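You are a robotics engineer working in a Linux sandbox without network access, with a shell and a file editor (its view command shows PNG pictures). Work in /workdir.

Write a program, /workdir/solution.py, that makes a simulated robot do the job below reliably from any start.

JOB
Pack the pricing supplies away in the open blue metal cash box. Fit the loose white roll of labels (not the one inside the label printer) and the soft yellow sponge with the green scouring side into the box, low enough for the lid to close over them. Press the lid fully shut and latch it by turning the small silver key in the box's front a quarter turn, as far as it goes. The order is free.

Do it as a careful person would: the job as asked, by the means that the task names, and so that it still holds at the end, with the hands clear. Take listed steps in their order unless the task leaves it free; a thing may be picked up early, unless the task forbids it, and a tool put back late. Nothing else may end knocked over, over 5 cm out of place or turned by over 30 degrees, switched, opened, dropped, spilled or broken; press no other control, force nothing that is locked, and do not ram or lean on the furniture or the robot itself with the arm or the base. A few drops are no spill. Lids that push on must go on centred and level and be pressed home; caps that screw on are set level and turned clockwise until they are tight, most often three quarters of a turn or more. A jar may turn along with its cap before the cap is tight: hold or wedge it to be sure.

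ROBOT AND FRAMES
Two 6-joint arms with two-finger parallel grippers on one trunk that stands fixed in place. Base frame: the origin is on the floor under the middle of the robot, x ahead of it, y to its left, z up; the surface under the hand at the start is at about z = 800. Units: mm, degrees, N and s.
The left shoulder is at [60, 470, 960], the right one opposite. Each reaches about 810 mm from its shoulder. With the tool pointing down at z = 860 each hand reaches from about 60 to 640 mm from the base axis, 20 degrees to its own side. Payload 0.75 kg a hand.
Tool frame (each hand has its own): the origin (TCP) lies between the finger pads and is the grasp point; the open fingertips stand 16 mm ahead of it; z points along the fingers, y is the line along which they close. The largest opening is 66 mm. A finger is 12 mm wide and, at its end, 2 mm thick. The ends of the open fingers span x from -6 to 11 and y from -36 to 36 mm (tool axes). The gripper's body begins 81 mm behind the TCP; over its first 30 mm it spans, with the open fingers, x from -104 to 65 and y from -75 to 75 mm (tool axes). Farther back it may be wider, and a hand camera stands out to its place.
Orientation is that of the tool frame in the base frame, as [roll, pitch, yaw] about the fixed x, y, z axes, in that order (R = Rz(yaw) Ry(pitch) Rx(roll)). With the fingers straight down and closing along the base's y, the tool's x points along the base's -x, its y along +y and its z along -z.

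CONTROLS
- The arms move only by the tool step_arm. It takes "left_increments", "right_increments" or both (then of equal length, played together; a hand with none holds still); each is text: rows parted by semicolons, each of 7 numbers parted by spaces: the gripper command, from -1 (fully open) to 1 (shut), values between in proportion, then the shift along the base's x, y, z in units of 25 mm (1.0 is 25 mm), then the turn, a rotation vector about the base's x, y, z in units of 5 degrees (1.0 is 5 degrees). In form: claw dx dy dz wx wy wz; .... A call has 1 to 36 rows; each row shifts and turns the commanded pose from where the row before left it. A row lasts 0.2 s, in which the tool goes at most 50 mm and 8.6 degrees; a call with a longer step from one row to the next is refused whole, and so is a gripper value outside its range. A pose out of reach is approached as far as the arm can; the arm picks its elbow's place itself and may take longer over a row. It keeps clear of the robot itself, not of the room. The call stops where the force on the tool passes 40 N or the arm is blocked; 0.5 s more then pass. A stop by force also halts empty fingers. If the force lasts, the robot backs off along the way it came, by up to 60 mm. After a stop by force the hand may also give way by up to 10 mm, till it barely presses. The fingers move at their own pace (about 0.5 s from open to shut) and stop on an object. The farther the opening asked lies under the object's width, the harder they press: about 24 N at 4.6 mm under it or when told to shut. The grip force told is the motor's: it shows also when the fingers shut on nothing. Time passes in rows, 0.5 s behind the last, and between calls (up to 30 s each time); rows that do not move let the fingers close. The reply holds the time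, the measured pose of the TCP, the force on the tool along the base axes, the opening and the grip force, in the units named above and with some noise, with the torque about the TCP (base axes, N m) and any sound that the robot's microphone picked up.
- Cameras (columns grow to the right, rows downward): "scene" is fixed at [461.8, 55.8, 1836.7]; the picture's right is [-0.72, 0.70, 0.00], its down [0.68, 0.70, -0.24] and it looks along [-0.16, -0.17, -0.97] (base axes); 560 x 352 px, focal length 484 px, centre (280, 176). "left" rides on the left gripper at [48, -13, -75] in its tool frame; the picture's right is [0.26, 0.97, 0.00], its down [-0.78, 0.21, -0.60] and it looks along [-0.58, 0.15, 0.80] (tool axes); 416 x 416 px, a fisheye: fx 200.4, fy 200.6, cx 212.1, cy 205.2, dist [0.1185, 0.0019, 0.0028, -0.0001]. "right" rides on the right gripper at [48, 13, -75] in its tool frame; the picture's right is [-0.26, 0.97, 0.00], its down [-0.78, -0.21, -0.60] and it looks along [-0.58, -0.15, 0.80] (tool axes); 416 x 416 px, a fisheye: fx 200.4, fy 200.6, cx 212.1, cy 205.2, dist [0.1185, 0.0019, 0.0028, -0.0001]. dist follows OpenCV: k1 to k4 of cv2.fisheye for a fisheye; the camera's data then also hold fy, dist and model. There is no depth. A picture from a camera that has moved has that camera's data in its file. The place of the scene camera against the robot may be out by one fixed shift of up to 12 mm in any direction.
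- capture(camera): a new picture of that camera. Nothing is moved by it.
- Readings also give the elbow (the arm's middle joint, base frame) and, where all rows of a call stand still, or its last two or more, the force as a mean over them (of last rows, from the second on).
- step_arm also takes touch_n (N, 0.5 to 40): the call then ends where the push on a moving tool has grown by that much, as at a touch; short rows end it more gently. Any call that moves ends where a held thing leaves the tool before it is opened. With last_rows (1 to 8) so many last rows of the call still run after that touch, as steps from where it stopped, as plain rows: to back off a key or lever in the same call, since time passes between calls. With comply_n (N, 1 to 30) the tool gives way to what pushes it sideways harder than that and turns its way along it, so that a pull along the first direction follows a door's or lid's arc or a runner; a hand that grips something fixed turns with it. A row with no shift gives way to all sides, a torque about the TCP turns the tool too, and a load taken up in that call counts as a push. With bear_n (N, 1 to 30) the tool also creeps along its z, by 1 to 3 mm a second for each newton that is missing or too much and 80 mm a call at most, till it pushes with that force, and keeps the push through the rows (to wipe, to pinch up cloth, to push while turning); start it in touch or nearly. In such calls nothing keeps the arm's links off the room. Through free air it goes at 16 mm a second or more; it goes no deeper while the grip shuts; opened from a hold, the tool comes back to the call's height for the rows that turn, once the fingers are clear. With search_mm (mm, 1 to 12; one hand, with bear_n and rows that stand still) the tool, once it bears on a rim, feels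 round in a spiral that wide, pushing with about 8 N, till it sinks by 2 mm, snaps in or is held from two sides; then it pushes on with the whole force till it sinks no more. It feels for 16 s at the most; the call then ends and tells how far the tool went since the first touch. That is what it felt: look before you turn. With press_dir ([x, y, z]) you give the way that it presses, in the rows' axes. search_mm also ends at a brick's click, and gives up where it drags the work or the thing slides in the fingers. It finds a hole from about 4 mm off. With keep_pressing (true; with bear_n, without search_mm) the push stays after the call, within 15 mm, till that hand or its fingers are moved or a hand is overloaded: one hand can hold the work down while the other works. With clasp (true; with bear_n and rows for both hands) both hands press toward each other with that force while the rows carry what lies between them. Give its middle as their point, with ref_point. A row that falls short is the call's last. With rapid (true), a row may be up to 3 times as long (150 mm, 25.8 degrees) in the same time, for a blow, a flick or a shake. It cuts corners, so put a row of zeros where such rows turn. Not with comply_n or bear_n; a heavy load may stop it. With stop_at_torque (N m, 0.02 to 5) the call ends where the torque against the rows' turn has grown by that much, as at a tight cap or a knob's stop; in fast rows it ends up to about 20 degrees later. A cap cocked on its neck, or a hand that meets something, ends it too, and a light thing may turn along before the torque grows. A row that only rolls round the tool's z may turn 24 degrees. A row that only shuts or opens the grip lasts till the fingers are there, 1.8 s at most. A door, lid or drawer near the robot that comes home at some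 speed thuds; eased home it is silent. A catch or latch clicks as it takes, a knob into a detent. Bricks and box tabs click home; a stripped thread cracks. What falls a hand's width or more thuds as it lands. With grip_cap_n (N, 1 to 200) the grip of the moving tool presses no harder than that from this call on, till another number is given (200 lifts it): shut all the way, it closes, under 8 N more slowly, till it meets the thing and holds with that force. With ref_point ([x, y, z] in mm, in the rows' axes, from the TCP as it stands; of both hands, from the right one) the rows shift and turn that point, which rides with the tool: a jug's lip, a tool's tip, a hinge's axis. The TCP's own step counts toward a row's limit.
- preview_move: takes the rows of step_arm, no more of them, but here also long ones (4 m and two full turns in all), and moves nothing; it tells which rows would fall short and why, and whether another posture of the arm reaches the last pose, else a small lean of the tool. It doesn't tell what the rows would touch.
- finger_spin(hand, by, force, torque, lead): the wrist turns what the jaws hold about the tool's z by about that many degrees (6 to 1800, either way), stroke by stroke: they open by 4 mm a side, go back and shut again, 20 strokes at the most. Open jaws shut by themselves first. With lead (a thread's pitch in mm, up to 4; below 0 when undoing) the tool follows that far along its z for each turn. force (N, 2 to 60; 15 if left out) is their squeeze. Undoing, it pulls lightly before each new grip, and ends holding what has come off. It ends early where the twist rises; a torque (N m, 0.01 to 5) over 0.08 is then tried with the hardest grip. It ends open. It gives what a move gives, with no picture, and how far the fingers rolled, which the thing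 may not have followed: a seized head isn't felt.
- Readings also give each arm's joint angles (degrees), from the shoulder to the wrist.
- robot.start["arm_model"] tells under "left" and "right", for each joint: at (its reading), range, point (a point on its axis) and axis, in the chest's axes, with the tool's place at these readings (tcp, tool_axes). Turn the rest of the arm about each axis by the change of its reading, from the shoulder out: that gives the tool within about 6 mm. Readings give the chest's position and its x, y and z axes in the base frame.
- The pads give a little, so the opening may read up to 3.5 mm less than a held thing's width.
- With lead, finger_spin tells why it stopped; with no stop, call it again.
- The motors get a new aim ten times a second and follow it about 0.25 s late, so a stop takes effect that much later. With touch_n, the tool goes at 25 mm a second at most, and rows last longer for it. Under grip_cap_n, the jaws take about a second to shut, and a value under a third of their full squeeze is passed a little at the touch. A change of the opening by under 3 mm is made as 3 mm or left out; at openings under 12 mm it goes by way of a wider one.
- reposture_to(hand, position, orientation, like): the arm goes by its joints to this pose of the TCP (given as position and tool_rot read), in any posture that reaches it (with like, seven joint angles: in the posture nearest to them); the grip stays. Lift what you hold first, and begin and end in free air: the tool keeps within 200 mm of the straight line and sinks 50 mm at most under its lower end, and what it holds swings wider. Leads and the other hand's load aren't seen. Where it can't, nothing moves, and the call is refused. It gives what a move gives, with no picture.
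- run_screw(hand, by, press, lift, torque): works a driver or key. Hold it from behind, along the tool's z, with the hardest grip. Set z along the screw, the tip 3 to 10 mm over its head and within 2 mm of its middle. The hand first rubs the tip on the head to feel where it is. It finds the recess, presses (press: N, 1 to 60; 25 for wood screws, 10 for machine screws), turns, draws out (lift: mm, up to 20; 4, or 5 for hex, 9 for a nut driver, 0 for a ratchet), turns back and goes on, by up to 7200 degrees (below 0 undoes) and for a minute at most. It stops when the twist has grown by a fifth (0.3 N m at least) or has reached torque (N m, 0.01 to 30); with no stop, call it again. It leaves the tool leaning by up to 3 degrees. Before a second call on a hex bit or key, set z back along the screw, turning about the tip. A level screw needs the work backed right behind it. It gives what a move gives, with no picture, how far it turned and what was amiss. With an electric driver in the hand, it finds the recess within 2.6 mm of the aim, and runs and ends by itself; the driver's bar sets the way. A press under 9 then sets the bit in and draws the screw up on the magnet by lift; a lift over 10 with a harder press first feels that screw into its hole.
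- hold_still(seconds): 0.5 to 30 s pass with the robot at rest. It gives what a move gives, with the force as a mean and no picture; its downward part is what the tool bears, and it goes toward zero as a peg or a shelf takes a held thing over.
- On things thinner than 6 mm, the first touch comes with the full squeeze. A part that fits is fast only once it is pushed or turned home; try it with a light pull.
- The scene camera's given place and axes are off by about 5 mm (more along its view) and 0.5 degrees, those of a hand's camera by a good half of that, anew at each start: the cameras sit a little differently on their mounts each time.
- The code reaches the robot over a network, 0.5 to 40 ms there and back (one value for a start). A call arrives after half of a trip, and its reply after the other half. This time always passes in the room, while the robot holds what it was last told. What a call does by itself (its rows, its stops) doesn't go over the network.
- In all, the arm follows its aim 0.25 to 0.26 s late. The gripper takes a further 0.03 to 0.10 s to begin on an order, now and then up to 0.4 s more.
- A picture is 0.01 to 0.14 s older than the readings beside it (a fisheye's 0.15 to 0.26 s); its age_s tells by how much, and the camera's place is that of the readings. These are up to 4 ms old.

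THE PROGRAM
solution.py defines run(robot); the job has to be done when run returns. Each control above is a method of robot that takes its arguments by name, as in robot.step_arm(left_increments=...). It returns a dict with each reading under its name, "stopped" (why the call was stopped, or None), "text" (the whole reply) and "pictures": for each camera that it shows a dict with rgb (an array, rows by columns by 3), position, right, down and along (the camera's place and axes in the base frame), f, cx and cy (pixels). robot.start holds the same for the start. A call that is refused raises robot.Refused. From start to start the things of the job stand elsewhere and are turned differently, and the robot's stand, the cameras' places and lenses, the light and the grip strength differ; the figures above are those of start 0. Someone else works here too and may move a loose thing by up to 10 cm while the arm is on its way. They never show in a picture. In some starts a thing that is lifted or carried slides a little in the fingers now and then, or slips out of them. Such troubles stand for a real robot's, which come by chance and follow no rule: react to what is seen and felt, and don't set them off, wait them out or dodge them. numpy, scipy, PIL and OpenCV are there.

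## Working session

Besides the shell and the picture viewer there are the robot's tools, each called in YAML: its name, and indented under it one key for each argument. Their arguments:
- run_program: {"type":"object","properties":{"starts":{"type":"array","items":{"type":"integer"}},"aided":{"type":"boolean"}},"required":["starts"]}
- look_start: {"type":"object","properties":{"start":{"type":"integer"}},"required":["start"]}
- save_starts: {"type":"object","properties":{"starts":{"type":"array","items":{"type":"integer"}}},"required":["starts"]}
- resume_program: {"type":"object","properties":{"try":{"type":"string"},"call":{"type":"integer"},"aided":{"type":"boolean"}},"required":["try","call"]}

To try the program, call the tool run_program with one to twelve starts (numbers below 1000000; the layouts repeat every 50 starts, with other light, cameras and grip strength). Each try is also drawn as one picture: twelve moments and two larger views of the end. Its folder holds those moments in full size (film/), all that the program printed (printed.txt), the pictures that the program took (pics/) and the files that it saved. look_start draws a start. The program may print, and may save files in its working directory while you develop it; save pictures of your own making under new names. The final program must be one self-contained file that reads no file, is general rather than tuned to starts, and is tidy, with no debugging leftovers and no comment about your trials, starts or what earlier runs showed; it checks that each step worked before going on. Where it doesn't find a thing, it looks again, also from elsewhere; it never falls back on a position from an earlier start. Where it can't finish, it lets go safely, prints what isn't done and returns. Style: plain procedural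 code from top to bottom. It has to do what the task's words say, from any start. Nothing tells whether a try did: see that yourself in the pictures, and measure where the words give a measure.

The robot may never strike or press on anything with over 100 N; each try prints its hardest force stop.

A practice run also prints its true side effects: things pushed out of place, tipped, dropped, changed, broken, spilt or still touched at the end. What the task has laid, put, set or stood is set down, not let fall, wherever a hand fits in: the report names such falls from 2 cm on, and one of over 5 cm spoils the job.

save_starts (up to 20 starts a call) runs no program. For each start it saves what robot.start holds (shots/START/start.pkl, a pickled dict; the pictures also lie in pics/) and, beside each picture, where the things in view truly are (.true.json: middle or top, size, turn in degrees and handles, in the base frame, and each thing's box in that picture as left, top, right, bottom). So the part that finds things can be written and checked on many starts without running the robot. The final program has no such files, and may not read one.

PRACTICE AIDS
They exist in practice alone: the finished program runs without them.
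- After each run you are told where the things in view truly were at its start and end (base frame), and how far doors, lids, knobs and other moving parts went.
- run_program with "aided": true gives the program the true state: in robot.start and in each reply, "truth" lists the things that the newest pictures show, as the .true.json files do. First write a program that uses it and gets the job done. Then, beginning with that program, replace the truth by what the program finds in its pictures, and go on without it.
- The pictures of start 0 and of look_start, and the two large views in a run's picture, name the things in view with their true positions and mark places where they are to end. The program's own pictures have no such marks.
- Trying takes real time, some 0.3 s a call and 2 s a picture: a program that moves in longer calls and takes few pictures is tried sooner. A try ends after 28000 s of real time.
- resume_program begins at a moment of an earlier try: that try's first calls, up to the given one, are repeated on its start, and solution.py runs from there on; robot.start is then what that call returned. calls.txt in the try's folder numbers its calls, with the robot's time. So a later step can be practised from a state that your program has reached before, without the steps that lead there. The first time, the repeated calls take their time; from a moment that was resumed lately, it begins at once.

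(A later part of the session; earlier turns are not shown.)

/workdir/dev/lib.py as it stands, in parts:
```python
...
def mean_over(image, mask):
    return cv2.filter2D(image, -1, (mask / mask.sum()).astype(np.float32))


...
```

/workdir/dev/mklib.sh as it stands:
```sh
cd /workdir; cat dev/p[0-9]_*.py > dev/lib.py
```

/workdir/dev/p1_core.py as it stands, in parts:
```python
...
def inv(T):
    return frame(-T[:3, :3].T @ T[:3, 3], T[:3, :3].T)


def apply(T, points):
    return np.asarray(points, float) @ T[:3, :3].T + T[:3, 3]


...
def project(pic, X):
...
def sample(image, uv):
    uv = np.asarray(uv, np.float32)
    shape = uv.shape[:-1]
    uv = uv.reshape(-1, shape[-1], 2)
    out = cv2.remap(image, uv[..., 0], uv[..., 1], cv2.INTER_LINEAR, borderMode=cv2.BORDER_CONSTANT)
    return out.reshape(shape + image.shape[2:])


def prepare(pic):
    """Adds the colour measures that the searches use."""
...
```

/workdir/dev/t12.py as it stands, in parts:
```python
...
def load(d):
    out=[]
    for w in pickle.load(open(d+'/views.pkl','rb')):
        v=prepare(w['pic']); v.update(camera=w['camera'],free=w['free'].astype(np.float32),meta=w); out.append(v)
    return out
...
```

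```bash
cd /workdir/dev; cat p7_pack.py p8_lid.py p9_key.py logger.py
```

```text
# ---------------------------------------------------------------- packing

def raise_hand(hand, rise, **options):
    """Goes up, and toward the shoulder too where straight up is out of reach."""
    inward = unit((arms[hand]["shoulder"] - tool(hand)[:3, 3]) * [1, 1, 0])
    for back in (0, 15, 30, 50):
        goal = shifted(tool(hand), rise * Z + back * inward)
        if angles_for(hand, goal) is not None:
            break
    return line(hand, [goal], 10, **options)


def pick_up(hand, name, grip):
    """Homes in on the thing with the hand's camera, grips and lifts it. Gives the grip as it came out."""
    thing = world["things"][name]
    pose = best_pick(hand, name, grip)[1]
    set_fingers(hand, 66)
    travel(hand, hover(thing, pose @ grip, 70))
    for above, within in ((70, 25), (30, 8), (10, 6)):
        settle(hand, hover(thing, pose @ grip, above), 1.5, 2)
        seen = find_thing(name, look(hand), around(pose[:3, 3], 90))
        dbg('  seen',above,None if seen is None else (seen['pose'][:2,3],round(yaw_of(seen['pose'][:3,0]),1),round(seen['score'],2),round(seen['share'],2)))
        if seen is None or seen["height"] != thing["height"] or np.linalg.norm(seen["pose"][:3, 3] - pose[:3, 3]) > within:
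            raise_hand(hand, 75 - above)
            raise Trouble("the %s is not where it was" % name)
        pose = best_pick(hand, name, grip, pose @ grip)[1] if False else match_turn(seen, pose)
    goal = pose @ grip
    settle(hand, hover(thing, goal, 6), 1.0)
    st(hand,'over',hover(thing, goal, 6))
    line(hand, [goal], 4, free=False, rest=2)
    st(hand,'down',goal); look(hand)
    if tool(hand)[2, 3] - goal[2, 3] > 9:
        raise_hand(hand, 70)
        raise Trouble("the fingers did not go down beside the %s" % name)
    held = inv(pose) @ tool(hand)
    r=set_fingers(hand, 0, grip_cap_n=20 if name == "roll" else 8)
    st(hand,'shut',goal); dbg(r[hand+'_grasp_force']); look(hand)
    reply = line(hand, [shifted(goal, CARRY * Z)], 8)
    st(hand,'up',shifted(goal, CARRY * Z)); look(hand); dbg(TRUTH()['sponge' if name=='sponge' else 'label roll'])
    if reply["stopped"] or arms[hand]["width"] < 8:
        raise Trouble("the %s slipped from the fingers" % name)
    return held


def match_turn(seen, pose):
    """The thing's newly seen frame, turned by its symmetry to lie nearest to the former one."""
    change = yaw_of(pose[:3, 0]) - yaw_of(seen["pose"][:3, 0])
    return seen["pose"] @ flat(0, 0, change if seen["round"] else 180 * round(change / 180), 0)


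def put_down(hand, name, grip, held, spots):
    thing = world["things"][name]
    spot = best_place(hand, name, grip, spots)[1]
    load = apply(inv(held), thing_points(thing))
    travel(hand, shifted(box_frame() @ spot @ held, CARRY * Z), 20, load)
    box = sight(hand)
    dbg('  box',None if box is None else box[:3,3],world['belief'][26:])
    goal = (box_frame() if box is None else box) @ spot @ held
    settle(hand, shifted(goal, (CARRY - 8) * Z), 2, 2)
    line(hand, [shifted(goal, 15 * Z)], 8)
    st(hand,'low',shifted(goal, 15 * Z))
    line(hand, [shifted(goal, -3 * Z)], 4, free=False, rest=2)
    st(hand,'set',goal)
    set_fingers(hand, 66, grip_cap_n=200)
    st(hand,'open',goal); look(hand)
    raise_hand(hand, CARRY + 10)
    seen = find_thing(name, look(hand), around((goal @ inv(held))[:3, 3], 70))
    dbg('  placed',spot[:2,3],None if seen is None else apply(inv(box_frame()),seen['pose'][:3,3]),TRUTH()['sponge' if name=='sponge' else 'label roll'])


def pack(name):
    locate(name)
    spots = list(spots_in_box(name))
    cost, hand, grip = best_carry(name, spots)
    take_turn(hand)
    locate(name)
    held = pick_up(hand, name, grip)
    put_down(hand, name, grip, held, spots)


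# ---------------------------------------------------------------- the lid

def astride_lid(hand, way, angle, depth, along=135.0):
    """The tool with a finger on either side of the lid's side edge, the tips this deep past it."""
    side, lid = -arms[hand]["side"], lid_frame(angle)
    d = turn(Z * -side * way[0]) @ turn(Y * way[1]) @ X
    R = axes(d, lid[:3, 2] * -side)
    return box_frame() @ frame(apply(lid, [-along, BOX_Y * side, LID_H / 2]) + d * (depth - 16) - 3 * R[:, 0], R)


def best_lid_way():
    options = []
    for hand in HANDS:
        for way in np.mgrid[50:91:8, 14:29:7].reshape(2, -1).T.tolist():
            poses = [astride_lid(hand, way, world["lid"], -40)]
            poses += [astride_lid(hand, way, angle, 30) for angle in np.linspace(world["lid"], 10, 8)]
            options.append((strain(hand, poses) + 0.2 * abs(82 - way[0]) + 0.3 * abs(way[1] - 21) + 15 * (hand == "right"), hand, way))
    return min(options)


def lower_lid():
    cost, hand, way = best_lid_way()
    take_turn(hand)
    set_fingers(hand, 66, grip_cap_n=200)
    travel(hand, next(viewpoints(hand)))
    sight(hand)
    opened = world["lid"]
    travel(hand, astride_lid(hand, way, opened, -40))
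    st(hand,'by lid',astride_lid(hand, way, opened, -40)); look(hand)
    line(hand, [astride_lid(hand, way, opened, 30)], 10)
    st(hand,'astride',astride_lid(hand, way, opened, 30)); look(hand)
    arms[hand]["grip"] = 1 - 48 / 33
    line(hand, [astride_lid(hand, way, angle, 30) for angle in np.linspace(opened, 22, 14)], 14, free=False, rest=0)
    look(hand); dbg(TRUTH()['cash box lid']['now'])
    line(hand, [astride_lid(hand, way, angle, 30) for angle in (16, 10.5)], 4, free=False)
    st(hand,'low',astride_lid(hand, way, 10.5, 30)); look(hand); dbg(TRUTH()['cash box lid']['now'])
    low = astride_lid(hand, way, 10.5, 30)
    back = -unit(low[:3, 2] * [1, 1, 0])
    line(hand, [shifted(low, 26 * back)], 3, free=False, rest=0)
    line(hand, [shifted(low, 60 * back + 10 * Z)], 10, free=False)
    look(hand); dbg(TRUTH()['cash box lid']['now'],TRUTH()['cash box']['centre'])
    world["lid"] = 0.0
    raise_hand(hand, 70)
    return hand


def tip_at(point, R):
    """The tool with the end of its shut fingers at this point of the box frame."""
    return frame(np.asarray(point, float) - R @ [3, 0, 16], R)


def press_lid(hand):
    side = -arms[hand]["side"]
    options = [(strain(hand, [box_frame() @ tip_at([-62, 45 * side, z], R) for z in (60, 150)]) + 0.3 * tilt, tilt, R)
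               for tilt in (0, 8, 16) for R in [axes(turn(Y * -tilt) @ -Z, Y)]]
    R = min(options)[2]
    top = HINGE_H + LID_H
    travel(hand, box_frame() @ tip_at([-62, 45 * side, top + 65], R))
    look(hand)
    set_fingers(hand, 0)
    line(hand, [box_frame() @ tip_at([-62, 45 * side, top + 8], R)], 8)
    st(hand,'over lid',box_frame() @ tip_at([-62, 45 * side, top], R))
    line(hand, [box_frame() @ tip_at([-62, 45 * side, top - 14], R)], 4, free=False, rest=3)
    st(hand,'pressed',box_frame() @ tip_at([-62, 45 * side, top], R))
    line(hand, [box_frame() @ tip_at([-62, 45 * side, top + 50], R)], 10)


# ---------------------------------------------------------------- the key

def pinch_key(pitch, angle, back=0.0):
    """The tool in the box frame, its pads on the faces of the key's bow, turned with the key."""
    R = axes(turn(Y * pitch) @ X, Y)
    return frame(KEY, turn(X * angle)) @ frame([-2, 0, 0] - R @ [3, 0, 8 + back], R)


def best_pinch(begin):
    """The cost, the hand, its pitch and the angle up to which it can turn the key above the table."""
    options, box = [], box_frame()
    for hand in HANDS:
        for pitch in (36, 44, 52, 60, 68, 76):
            for end in range(30, 51, 5):
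                poses = [pinch_key(pitch, begin, 70)] + [pinch_key(pitch, angle) for angle in np.linspace(begin, end, 9)]
                poses += [pinch_key(pitch, end, 30)]
                if apply(poses[-2], hand_points(16))[:, 2].min() > 9:
                    options.append((0.5 * strain(hand, [box @ T for T in poses]) + 50 - end, hand, pitch, end))
    return min(options)


def twist_key(begin):
    cost, hand, pitch, end = best_pinch(begin)
    dbg('pinch',cost,hand,pitch,end)
    take_turn(hand)
    set_fingers(hand, 66)
    travel(hand, next(viewpoints(hand)))
    b=sight(hand); dbg('box',None if b is None else b[:3,3],world['belief'][26:])
    travel(hand, box_frame() @ pinch_key(pitch, begin, 70))
    box=b=sight(hand); dbg('box',None if b is None else b[:3,3],world['belief'][26:])
    arms[hand]["grip"] = 1 - 22 / 33
    line(hand, [box @ pinch_key(pitch, begin, 25)], 8); settle(hand,box @ pinch_key(pitch, begin, 25))
    line(hand, [box @ pinch_key(pitch, begin)], 4); settle(hand,box @ pinch_key(pitch, begin))
    st(hand,'at key',box @ pinch_key(pitch, begin)); look(hand)
    set_fingers(hand, 0, grip_cap_n=200)
    line(hand, [box @ pinch_key(pitch, angle) for angle in np.linspace(begin, end, 18)[1:]], 8, free=False)
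    st(hand,'turned',box @ pinch_key(pitch, end)); look(hand); dbg(TRUTH()['cash box key']['now'],TRUTH()['cash box']['centre'],turn_of((inv(box @ pinch_key(pitch,0))@tool(hand))[:3,:3]))
    set_fingers(hand, 16)
    line(hand, [box @ pinch_key(pitch, end, 30)], 6, free=False)
    raise_hand(hand, 60); look(hand); dbg(TRUTH()['cash box key']['now'])
    return hand


def flatten_key():
    options = [(strain(hand, [box_frame() @ tip_at(KEY + [0, -6, z], R) for z in (-12, 70)]) + 0.3 * tilt, hand, tilt, flip, R)
               for hand in HANDS for tilt in (25, 32, 39) for flip in (1, -1) for R in [axes(turn(Y * -tilt) @ -Z, X * flip)]]
    dbg([(round(o[0],1),*o[1:4]) for o in options])
    hand, R = min(options)[1::3]
    take_turn(hand)
    set_fingers(hand, 66)
    travel(hand, box_frame() @ tip_at(KEY + [-25, -7, 70], R))
    box=b=sight(hand); dbg('box',None if b is None else b[:3,3],world['belief'][26:])
    box = box_frame() if box is None else box
    set_fingers(hand, 0)
    line(hand, [box @ tip_at(KEY + [0, -7, 20], R)], 6); settle(hand,box @ tip_at(KEY + [0, -7, 20], R)); look(hand)
    for z in (4,-2,-8,-13):
        line(hand, [box @ tip_at(KEY + [0, -7, z], R)], 3, free=False,rest=2)
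        st(hand,'press %d'%z,box @ tip_at(KEY + [0, -7, 0], R)); look(hand); dbg(TRUTH()['cash box key']['now'],TRUTH()['cash box']['centre'])
    line(hand, [box @ tip_at(KEY + [-10, -7, 50], R)], 6); look(hand)
    return hand


def key_viewpoints(hand):
    """Poses from which the hand's camera sees the key low and from aside, against the box's front."""
    side = -arms[hand]["side"]
    for aside, swing, pitch in ((0, 0, 26), (50, 0, 26), (-50, 0, 26)):
        d = turn(Z * -swing * side) @ turn(Y * pitch) @ X
        R = axes(d, np.cross(Z, d))
        T = box_frame() @ frame(KEY + [-105, aside * side, 28] - R @ arms[hand]["nominal"][:3, 3], R)
        if strain(hand, [T]) < 12 and room(T, 66) > 14:
            yield T


# ---- dev harness
import pickle as _pk, traceback as _tb
np.set_printoptions(precision=1, suppress=True, linewidth=200)
_LOG=[]
def dbg(*a):
    print(*a,file=open('trace.txt','a'))
class _Rob:
    def __init__(s,r): s._r=r; s.start=r.start; s.Refused=r.Refused; _LOG.append(('start',{},r.start)); s.n=0
    def __getattr__(s,n):
        f=getattr(s._r,n)
        def g(**k):
            r=f(**k); s.n+=1; _LOG.append((n,k,r))
            if n=='step_arm':
                h='left' if 'left_increments' in k else 'right'
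                if r['stopped'] or 'sound' in r['text'] or 'hear' in r['text'] or len(k)>1:
                    dbg('   call',s.n,h,{a:b for a,b in k.items() if 'incr' not in a},'STOP' if r['stopped'] else '',r['stopped'],[l for l in r['text'].split('\n') if not l.startswith(('left','right','chest','clock'))])
            return r
        return g
def TRUTH():
    T={}
    for n,k,r in _LOG:
        for t in r.get('truth',[]) or []: T[t['name']+('_top' if 'top' in t else '')]=t
    return T
def st(h,tag='',goal=None):
    T=tool(h); a=arms[h]
    dbg(tag,'#%d'%world['robot'].n,h,'p',T[:3,3],'err',(T[:3,3]-goal[:3,3]) if goal is not None else '','q',a['q'].round(0),'droop',a['droop'],'F',a['force'],'w',a['width'])
_run=run
def run(robot):
    try: _run(_Rob(robot))
    except Exception:
        dbg(_tb.format_exc()); raise
    finally: _pk.dump(_LOG,open('log.pkl','wb'))
_VIEWS=[]; _look=look
def look(camera,pic=None):
    v=_look(camera,pic); _VIEWS.append(dict(name=camera,n=world['robot'].n,pic=pic or _LOG[-1][2]['pictures'][camera],camera=v['camera'],free=v['free']>0,box=box_frame(),lid=world['lid'],tool=tool(camera) if camera in HANDS else None,truth=TRUTH())); return v
_run2=run
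def run(robot):
    try: _run2(robot)
    finally: _pk.dump(_VIEWS,open('views.pkl','wb'))
```

```bash
cd /workdir/dev; cat e10.py; echo ------; cat tl.py; echo ------; cat t16.py; echo -----; cat t11.py; echo ----; cat replay.py; echo ----; cat vw.py; echo; cat e9c.py
```

```text
def keyviews(h):
    set_fingers(h,66)
    for T in key_viewpoints(h):
        try: travel(h,T)
        except Trouble as e: dbg(e); continue
        b=sight(h); dbg('kv',apply(inv(box_frame()),T[:3,3]),None if b is None else b[:3,3],len(_VIEWS)-1)
def run(robot):
    set_up(robot)
    for h in HANDS: look(h,robot.start['pictures'][h])
    world['belief'][26:29]=box_from_above(look('scene',robot.start['pictures']['scene']))[:3]
    h=lower_lid(); press_lid(h); keyviews(h); h=twist_key(0); keyviews(h); h=flatten_key(); keyviews(h); park(h); look('scene')
------
import sys,pickle,json; sys.path.insert(0,'/workdir/dev')
from lib import *
np.set_printoptions(precision=1,suppress=True,linewidth=200)
def truth(n):
    T={}
    for c in ('scene','left','right'):
        for t in json.load(open('/workdir/shots/%d/pics/000_%s.true.json'%(n,c)))['things']: T[t['name']+('_top' if 'top' in t else '')]=t
    return T
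def start(n):
    class R: start=pickle.load(open('/workdir/shots/%d/start.pkl'%n,'rb'))
    set_up(R); T=truth(n); world['belief'][26:29]=box_from_above(look('scene',R.start['pictures']['scene']))[:3] if 'cash box' not in T else [*T['cash box']['centre'][:2],T['cash box']['yaw']+90]
    return T
------
from tl import *
import pickle
def pts_disc(r,x0,x1):
    a=np.linspace(0,2*np.pi,24,endpoint=False)
    return np.vstack([np.column_stack([np.full(24,x),r*np.cos(a),27+r*np.sin(a)]) for x in (x0,x1)])
def pts_bow(ang,x0=-119,x1=-97,h=12):
    return apply(frame([0,0,27],turn(X*ang)),[[x,y,z] for x in (x0,x1) for y in (-1.2,1.2) for z in (-h,h)])
ims=[]
for r,idx in (('021_start11',(14,24,32)),('021_start7',(14,20,28)),('020_start11',(14,16,18))):
    V=pickle.load(open('/workdir/runs/%s/views.pkl'%r,'rb'))
    for i in idx:
        v=V[i]; p=prepare(v['pic']); C=inv(v['camera'])@v['box']; ang=v['truth']['cash box key']['now']
        c=project(p,apply(C,KEY+[8,0,0])); x0,y0=int(c[0])-45,int(c[1])-45; S=4
        im=cv2.resize(cv2.getRectSubPix(v['pic']['rgb'],(90,90),(x0+44.5,y0+44.5))[...,::-1].copy(),None,fx=S,fy=S,interpolation=cv2.INTER_CUBIC)
        for P in (pts_disc(10,-85,-91),pts_bow(ang)):
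            uv=(project(p,apply(C,P))-[x0,y0]+0.5)*S; cv2.polylines(im,[np.int32(cv2.convexHull(uv.astype(np.float32)))],True,(0,0,255),1)
        cv2.putText(im,'%s %d %.0f'%(r[3:],i,ang),(4,16),0,0.5,(0,255,255),1); ims.append(im)
ims.append(ims[0]*0)
cv2.imwrite('/workdir/dev/a.png',np.vstack([np.hstack(ims[:5]),np.hstack(ims[5:])]))
-----
import sys,time; sys.path.insert(0,'dev')
import lib
from lib import *
import pickle,json,glob
np.set_printoptions(precision=0,suppress=True,linewidth=200)
class R: pass
for n in (0,2,4,7,16,18,22,23,26,28):
    r=R(); r.start=pickle.load(open(f'shots/{n}/start.pkl','rb')); set_up(r)
    T={}
    for c in ('scene','left','right'):
        for t in json.load(open(f'shots/{n}/pics/000_{c}.true.json'))['things']: T[t['name']]=t
    bx,by=T['cash box lid']['pivot'][:2]; bx-=85; world['belief'][26:28]=bx,by
    lib.park=lambda h:None
    r.capture=lambda camera: r.start
    v=look_over_table(); world['belief'][26:28]=bx,by
    c=np.array(T['sponge']['corners'])[:,:2]; e1=c[1]-c[0];e2=c[2]-c[1]
    if np.linalg.norm(e1)<np.linalg.norm(e2): e1=e2
    world['things']={'roll':dict(pose=flat(*T['label roll']['centre'][:2],0),half=np.array([29.,29]),height=62,round=True),'sponge':dict(pose=flat(*T['sponge']['centre'][:2],yaw_of(e1)),half=np.array([48.,33]),height=32,round=False)}
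    th=world['things']['sponge']; v["clutter"][cover(v, apply(inv(v["camera"]) @ th["pose"], thing_points(th)[::4]), 14)] = 0
    print(n,(bx,by),'views',[len(list(viewpoints(h))) for h in HANDS])
    for name in ('roll','sponge'):
        t0=time.time()
        spots=list(spots_in_box(name)); c,hand,grip=best_carry(name,spots)
        if c>55:
            sp=list(spots_between_hands(name)); c0,hand,grip=best_carry(name,sp); s=best_place(hand,name,grip,sp)[1]; world['things'][name]['pose']=box_frame()@s
            print('    relay %.0f %.0f'%(c,c0),hand,(box_frame()@s)[:2,3]); c,hand,grip=best_carry(name,spots)
        c1,p=best_pick(hand,name,grip); c2,s=best_place(hand,name,grip,spots); G=box_frame()@s@grip
        print('   ',name,hand,'tilt %.0f flip %.0f'%(np.degrees(np.arccos(-grip[2,2])),grip[1,1]),'c %.0f pick %.1f'%(c,c1),angles_for(hand,p@grip),'place %.1f'%c2,s[:2,3],'%.0f'%yaw_of(s[:3,0]),angles_for(hand,G),'room %.0f'%room(G,66,name),'%.1fs'%(time.time()-t0))
        world['things'][name]['pose']=box_frame()@s
----
import sys,pickle,runpy,os
d=sys.argv[1]; L=pickle.load(open(d+'/log.pkl','rb'))
class Rob:
    Refused=ValueError
    def __init__(s): s.start=L[0][2]; s.i=0
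    def __getattr__(s,n):
        def g(**k):
            s.i+=1
            if s.i>=len(L) or L[s.i][0]!=n: raise SystemExit('replay ends at %d'%s.i)
            return L[s.i][2]
        return g
os.makedirs('/tmp/rp',exist_ok=True); os.chdir('/tmp/rp'); open('trace.txt','w')
runpy.run_path('/workdir/solution.py')['run'](Rob())
----
import sys,pickle,cv2,numpy as np
# vw.py run cols size crop(x0,y0,x1,y1|-) idx...
V=pickle.load(open(sys.argv[1]+'/views.pkl','rb')); n=int(sys.argv[2]); size=int(sys.argv[3])
if len(sys.argv)==4:
    print([(i,v['name'][0],v['n']) for i,v in enumerate(V)]); sys.exit()
ims=[]
for i in map(int,sys.argv[5:]):
    im=V[i]['pic']['rgb'][...,::-1]
    if sys.argv[4]!='-':
        x0,y0,x1,y1=map(int,sys.argv[4].split(',')); im=im[y0:y1,x0:x1]
    im=(255*(im/255.)**0.6).astype(np.uint8); s=size/max(im.shape[:2]); im=cv2.resize(im,None,fx=s,fy=s,interpolation=cv2.INTER_CUBIC if s>1 else cv2.INTER_AREA)
    c=np.zeros((size,size,3),np.uint8); c[:im.shape[0],:im.shape[1]]=im[:size,:size]; cv2.putText(c,'%d #%d'%(i,V[i]['n']),(4,16),0,0.5,(0,255,255),1); ims.append(c)
while len(ims)%n: ims.append(ims[0]*0)
cv2.imwrite('dev/a.png',np.vstack([np.hstack(ims[i:i+n]) for i in range(0,len(ims),n)]))

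S={}
def sp(tag):
    look(S['h']); t=TRUTH()['sponge']; dbg('   ',tag,t['centre'],'top',t['top_z'],'w',arms[S['h']]['width']); return t
def begin(robot):
    set_up(robot)
    for h in HANDS: look(h,robot.start['pictures'][h])
    world['belief'][26:29]=box_from_above(look('scene',robot.start['pictures']['scene']))[:3]
    h=S['h']='left'; locate('sponge'); take_turn(h); thing=S['thing']=locate('sponge')
    S['grip']=grip_frame(thing,0,1); S['pose']=best_pick(h,'sponge',S['grip'])[1]
    travel(h,hover(thing,S['pose']@S['grip'],70))
def again():
    h=S['h']; set_fingers(h,66)
    for above in (45,15):
        line(h,[hover(S['thing'],S['pose']@S['grip'],above)],8); seen=find_thing('sponge',look(h),around(S['pose'][:3,3],90)); S['pose']=match_turn(seen,S['pose'])
    return S['pose']
def P(s,y,z,roll=0,width=66,x=0):
    """tool with the tip of finger s (+1/-1) at (x, s*y, z) of the sponge frame, rolled so that this finger is the lower"""
    R=turn(X*-roll*s)@S['grip'][:3,:3]
    return S['pose']@frame(np.array([x,s*y,z])-R@(np.array([3,s*width/2,16])),R)
def hung(tag):
    h=S['h']; T=tool(h); line(h,[shifted(S['pose']@S['grip'],Z*52) if False else shifted(T,Z*max(0,873-T[2,3]))],4)
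    return sp(tag)['centre'][2]>819
def free_it(b):
    """b: the finger that is caught"""
    h=S['h']; pose=S['pose']
    T=tool(h); tip=apply(inv(pose),apply(T,[3,b*33,16])); y,x=tip[1]*b,tip[0]
    for how in S['ways']:
        if how=='lever':
            line(h,[P(b,y,28,10,66,x)],3,free=False)
            arms[h]['grip']=1-24/33; line(h,[P(b,y,28,14,24,x)],5,free=False,rest=3)
            line(h,[P(-b,24-y,29,0,24,x),P(-b,24-y,28,30,24,x)],3,free=False); sp('levered')
        if how=='out':
            line(h,[P(b,y,27,10,66,x)],3,free=False); send(h,[shifted(arms[h]['aim'],pose[:3,1]*b*30)],2); y+=30
        if how=='along':
            line(h,[P(b,y,24,0,66,x)],3,free=False); send(h,[shifted(arms[h]['aim'],pose[:3,0]*30+Z*12)],2); x+=30
        if how=='up':
            line(h,[P(b,y,16,0,66,x)],3,free=False); send(h,[shifted(arms[h]['aim'],Z*47)],2)
        if how=='lean':
            line(h,[P(b,y,28,0,66,x),P(b,y,30,35,66,x)],4,free=False); sp('leaned')
        if not hung('after '+how): return True
        set_fingers(h,66)
    return False
def plough(s,roll,za,deep,push=12):
    h=S['h']
    line(h,[P(s,39,za+18,roll)],5); line(h,[P(s,39,za,roll)],3,free=False)
    line(h,[P(s,29,za,roll),P(s,33-push+2,za-2,0),P(s,33-push,deep,0)],2,free=False)
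def jerk_free():
    h=S['h']
    for k in range(8):
        T=tool(h); low=frame([T[0,3],T[1,3],838],T[:3,:3])
        line(h,[low],5,free=False)
        send(h,[shifted(arms[h]['aim'],Z*47)],2)
        if not hung('jerk %d'%k): return True
    return False
def cycle(w):
    h=S['h']; G=tool(h); r=set_fingers(h,w)
    line(h,[shifted(G,30*Z)],6); t=sp('lifted F=%.1f'%r[h+'_grasp_force'])
    line(h,[shifted(G,-1*Z)],4,free=False); set_fingers(h,66); return G
```

View /workdir/start0/pics/000_scene.png

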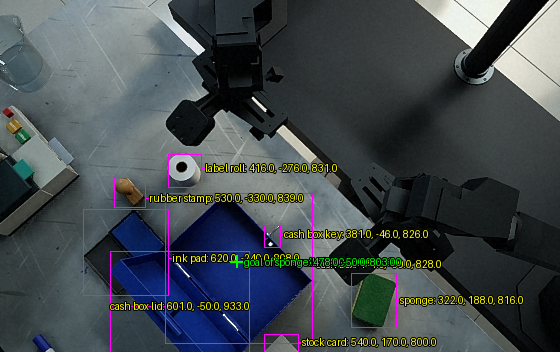

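```bash
cd /workdir/dev; cat > t17.py <<'EOF'
from tl import *
import pickle
def key_scores(view, box):
    rgb = view["pic"]["rgb"].astype(np.float32)
    view=prepare(view['pic'])|dict(camera=view['camera'])
    rgb=view['smooth']
    pale = 1 - np.clip((rgb[..., 2] - rgb[..., 0]) / (rgb[..., 2] + 25) / 0.5, 0, 1)
    grid = np.mgrid[-118:-117, -30:30.1:0.5, -3:57.1:0.5][:, 0].transpose(1, 2, 0)
    image = sample(pale, project(view, apply(inv(view["camera"]) @ box, grid)))
    u, v = offsets(0.5, 14)
    out=[]
    for angle in range(-10, 111, 2):
        c, s = np.cos(np.radians(angle)), np.sin(np.radians(angle))
        along, across = v * c - u * s, u * c + v * s
        bar = (np.abs(along) < 10)
        mid = mean_over(image, bar & (np.abs(across) < 1.0))
        sides = [mean_over(image, bar & (np.abs(across - d) < 1.0)) for d in (-3.5, 3.5)]
        score = (mid - np.maximum(*sides))[42:79, 42:79]
        out.append((score.max(), angle, np.array(np.unravel_index(score.argmax(), score.shape)) / 2 - 9))
    return image,out
def offsets(step, reach=75):
    n=int(reach//step)
    return np.mgrid[-n:n+1,-n:n+1]*float(step)
ims=[]
for r,idx in (('021_start11',(14,24,32)),('021_start7',(14,20,28)),('020_start11',(14,16,18))):
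    V=pickle.load(open('/workdir/runs/%s/views.pkl'%r,'rb'))
    for i in idx:
        v=V[i]; ang=v['truth']['cash box key']['now']
        im,out=key_scores(v,v['box']); b=max(out,key=lambda o:o[0]); other=max([o for o in out if abs(o[1]-b[1])>15],key=lambda o:o[0])
        print(r,i,'true %.0f'%ang,'best %.2f'%b[0],b[1:],'other %.2f'%other[0],other[1])
        im=cv2.resize(np.uint8(im.T[::-1,::-1]*255),None,fx=2.5,fy=2.5); cv2.putText(im,'%.0f'%ang,(4,16),0,0.5,255,1); ims.append(im)
ims.append(ims[0]*0)
cv2.imwrite('/workdir/dev/a.png',np.vstack([np.hstack(ims[:5]),np.hstack(ims[5:])]))
EOF
./mklib.sh; python3 t17.py
```

```text
021_start11 14 true -0 best 0.79 (0, array([ 0.5, -2. ])) other 0.39 16
021_start11 24 true 51 best 0.64 (52, array([ 7.5, -1. ])) other 0.49 36
021_start11 32 true 52 best 0.32 (52, array([8.5, 1.5])) other 0.24 68
021_start7 14 true -0 best 0.69 (0, array([ 1.5, -1. ])) other 0.30 16
021_start7 20 true 39 best 0.73 (38, array([0., 0.])) other 0.33 22
021_start7 28 true 89 best 0.59 (90, array([-1.5,  0.5])) other 0.30 74
020_start11 14 true -0 best 0.89 (0, array([ 0.5, -2.5])) other 0.40 16
020_start11 16 true -0 best 0.44 (0, array([-0.5, -1. ])) other 0.31 16
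020_start11 18 true -0 best 0.72 (0, array([0.5, 0.5])) other 0.34 16
```

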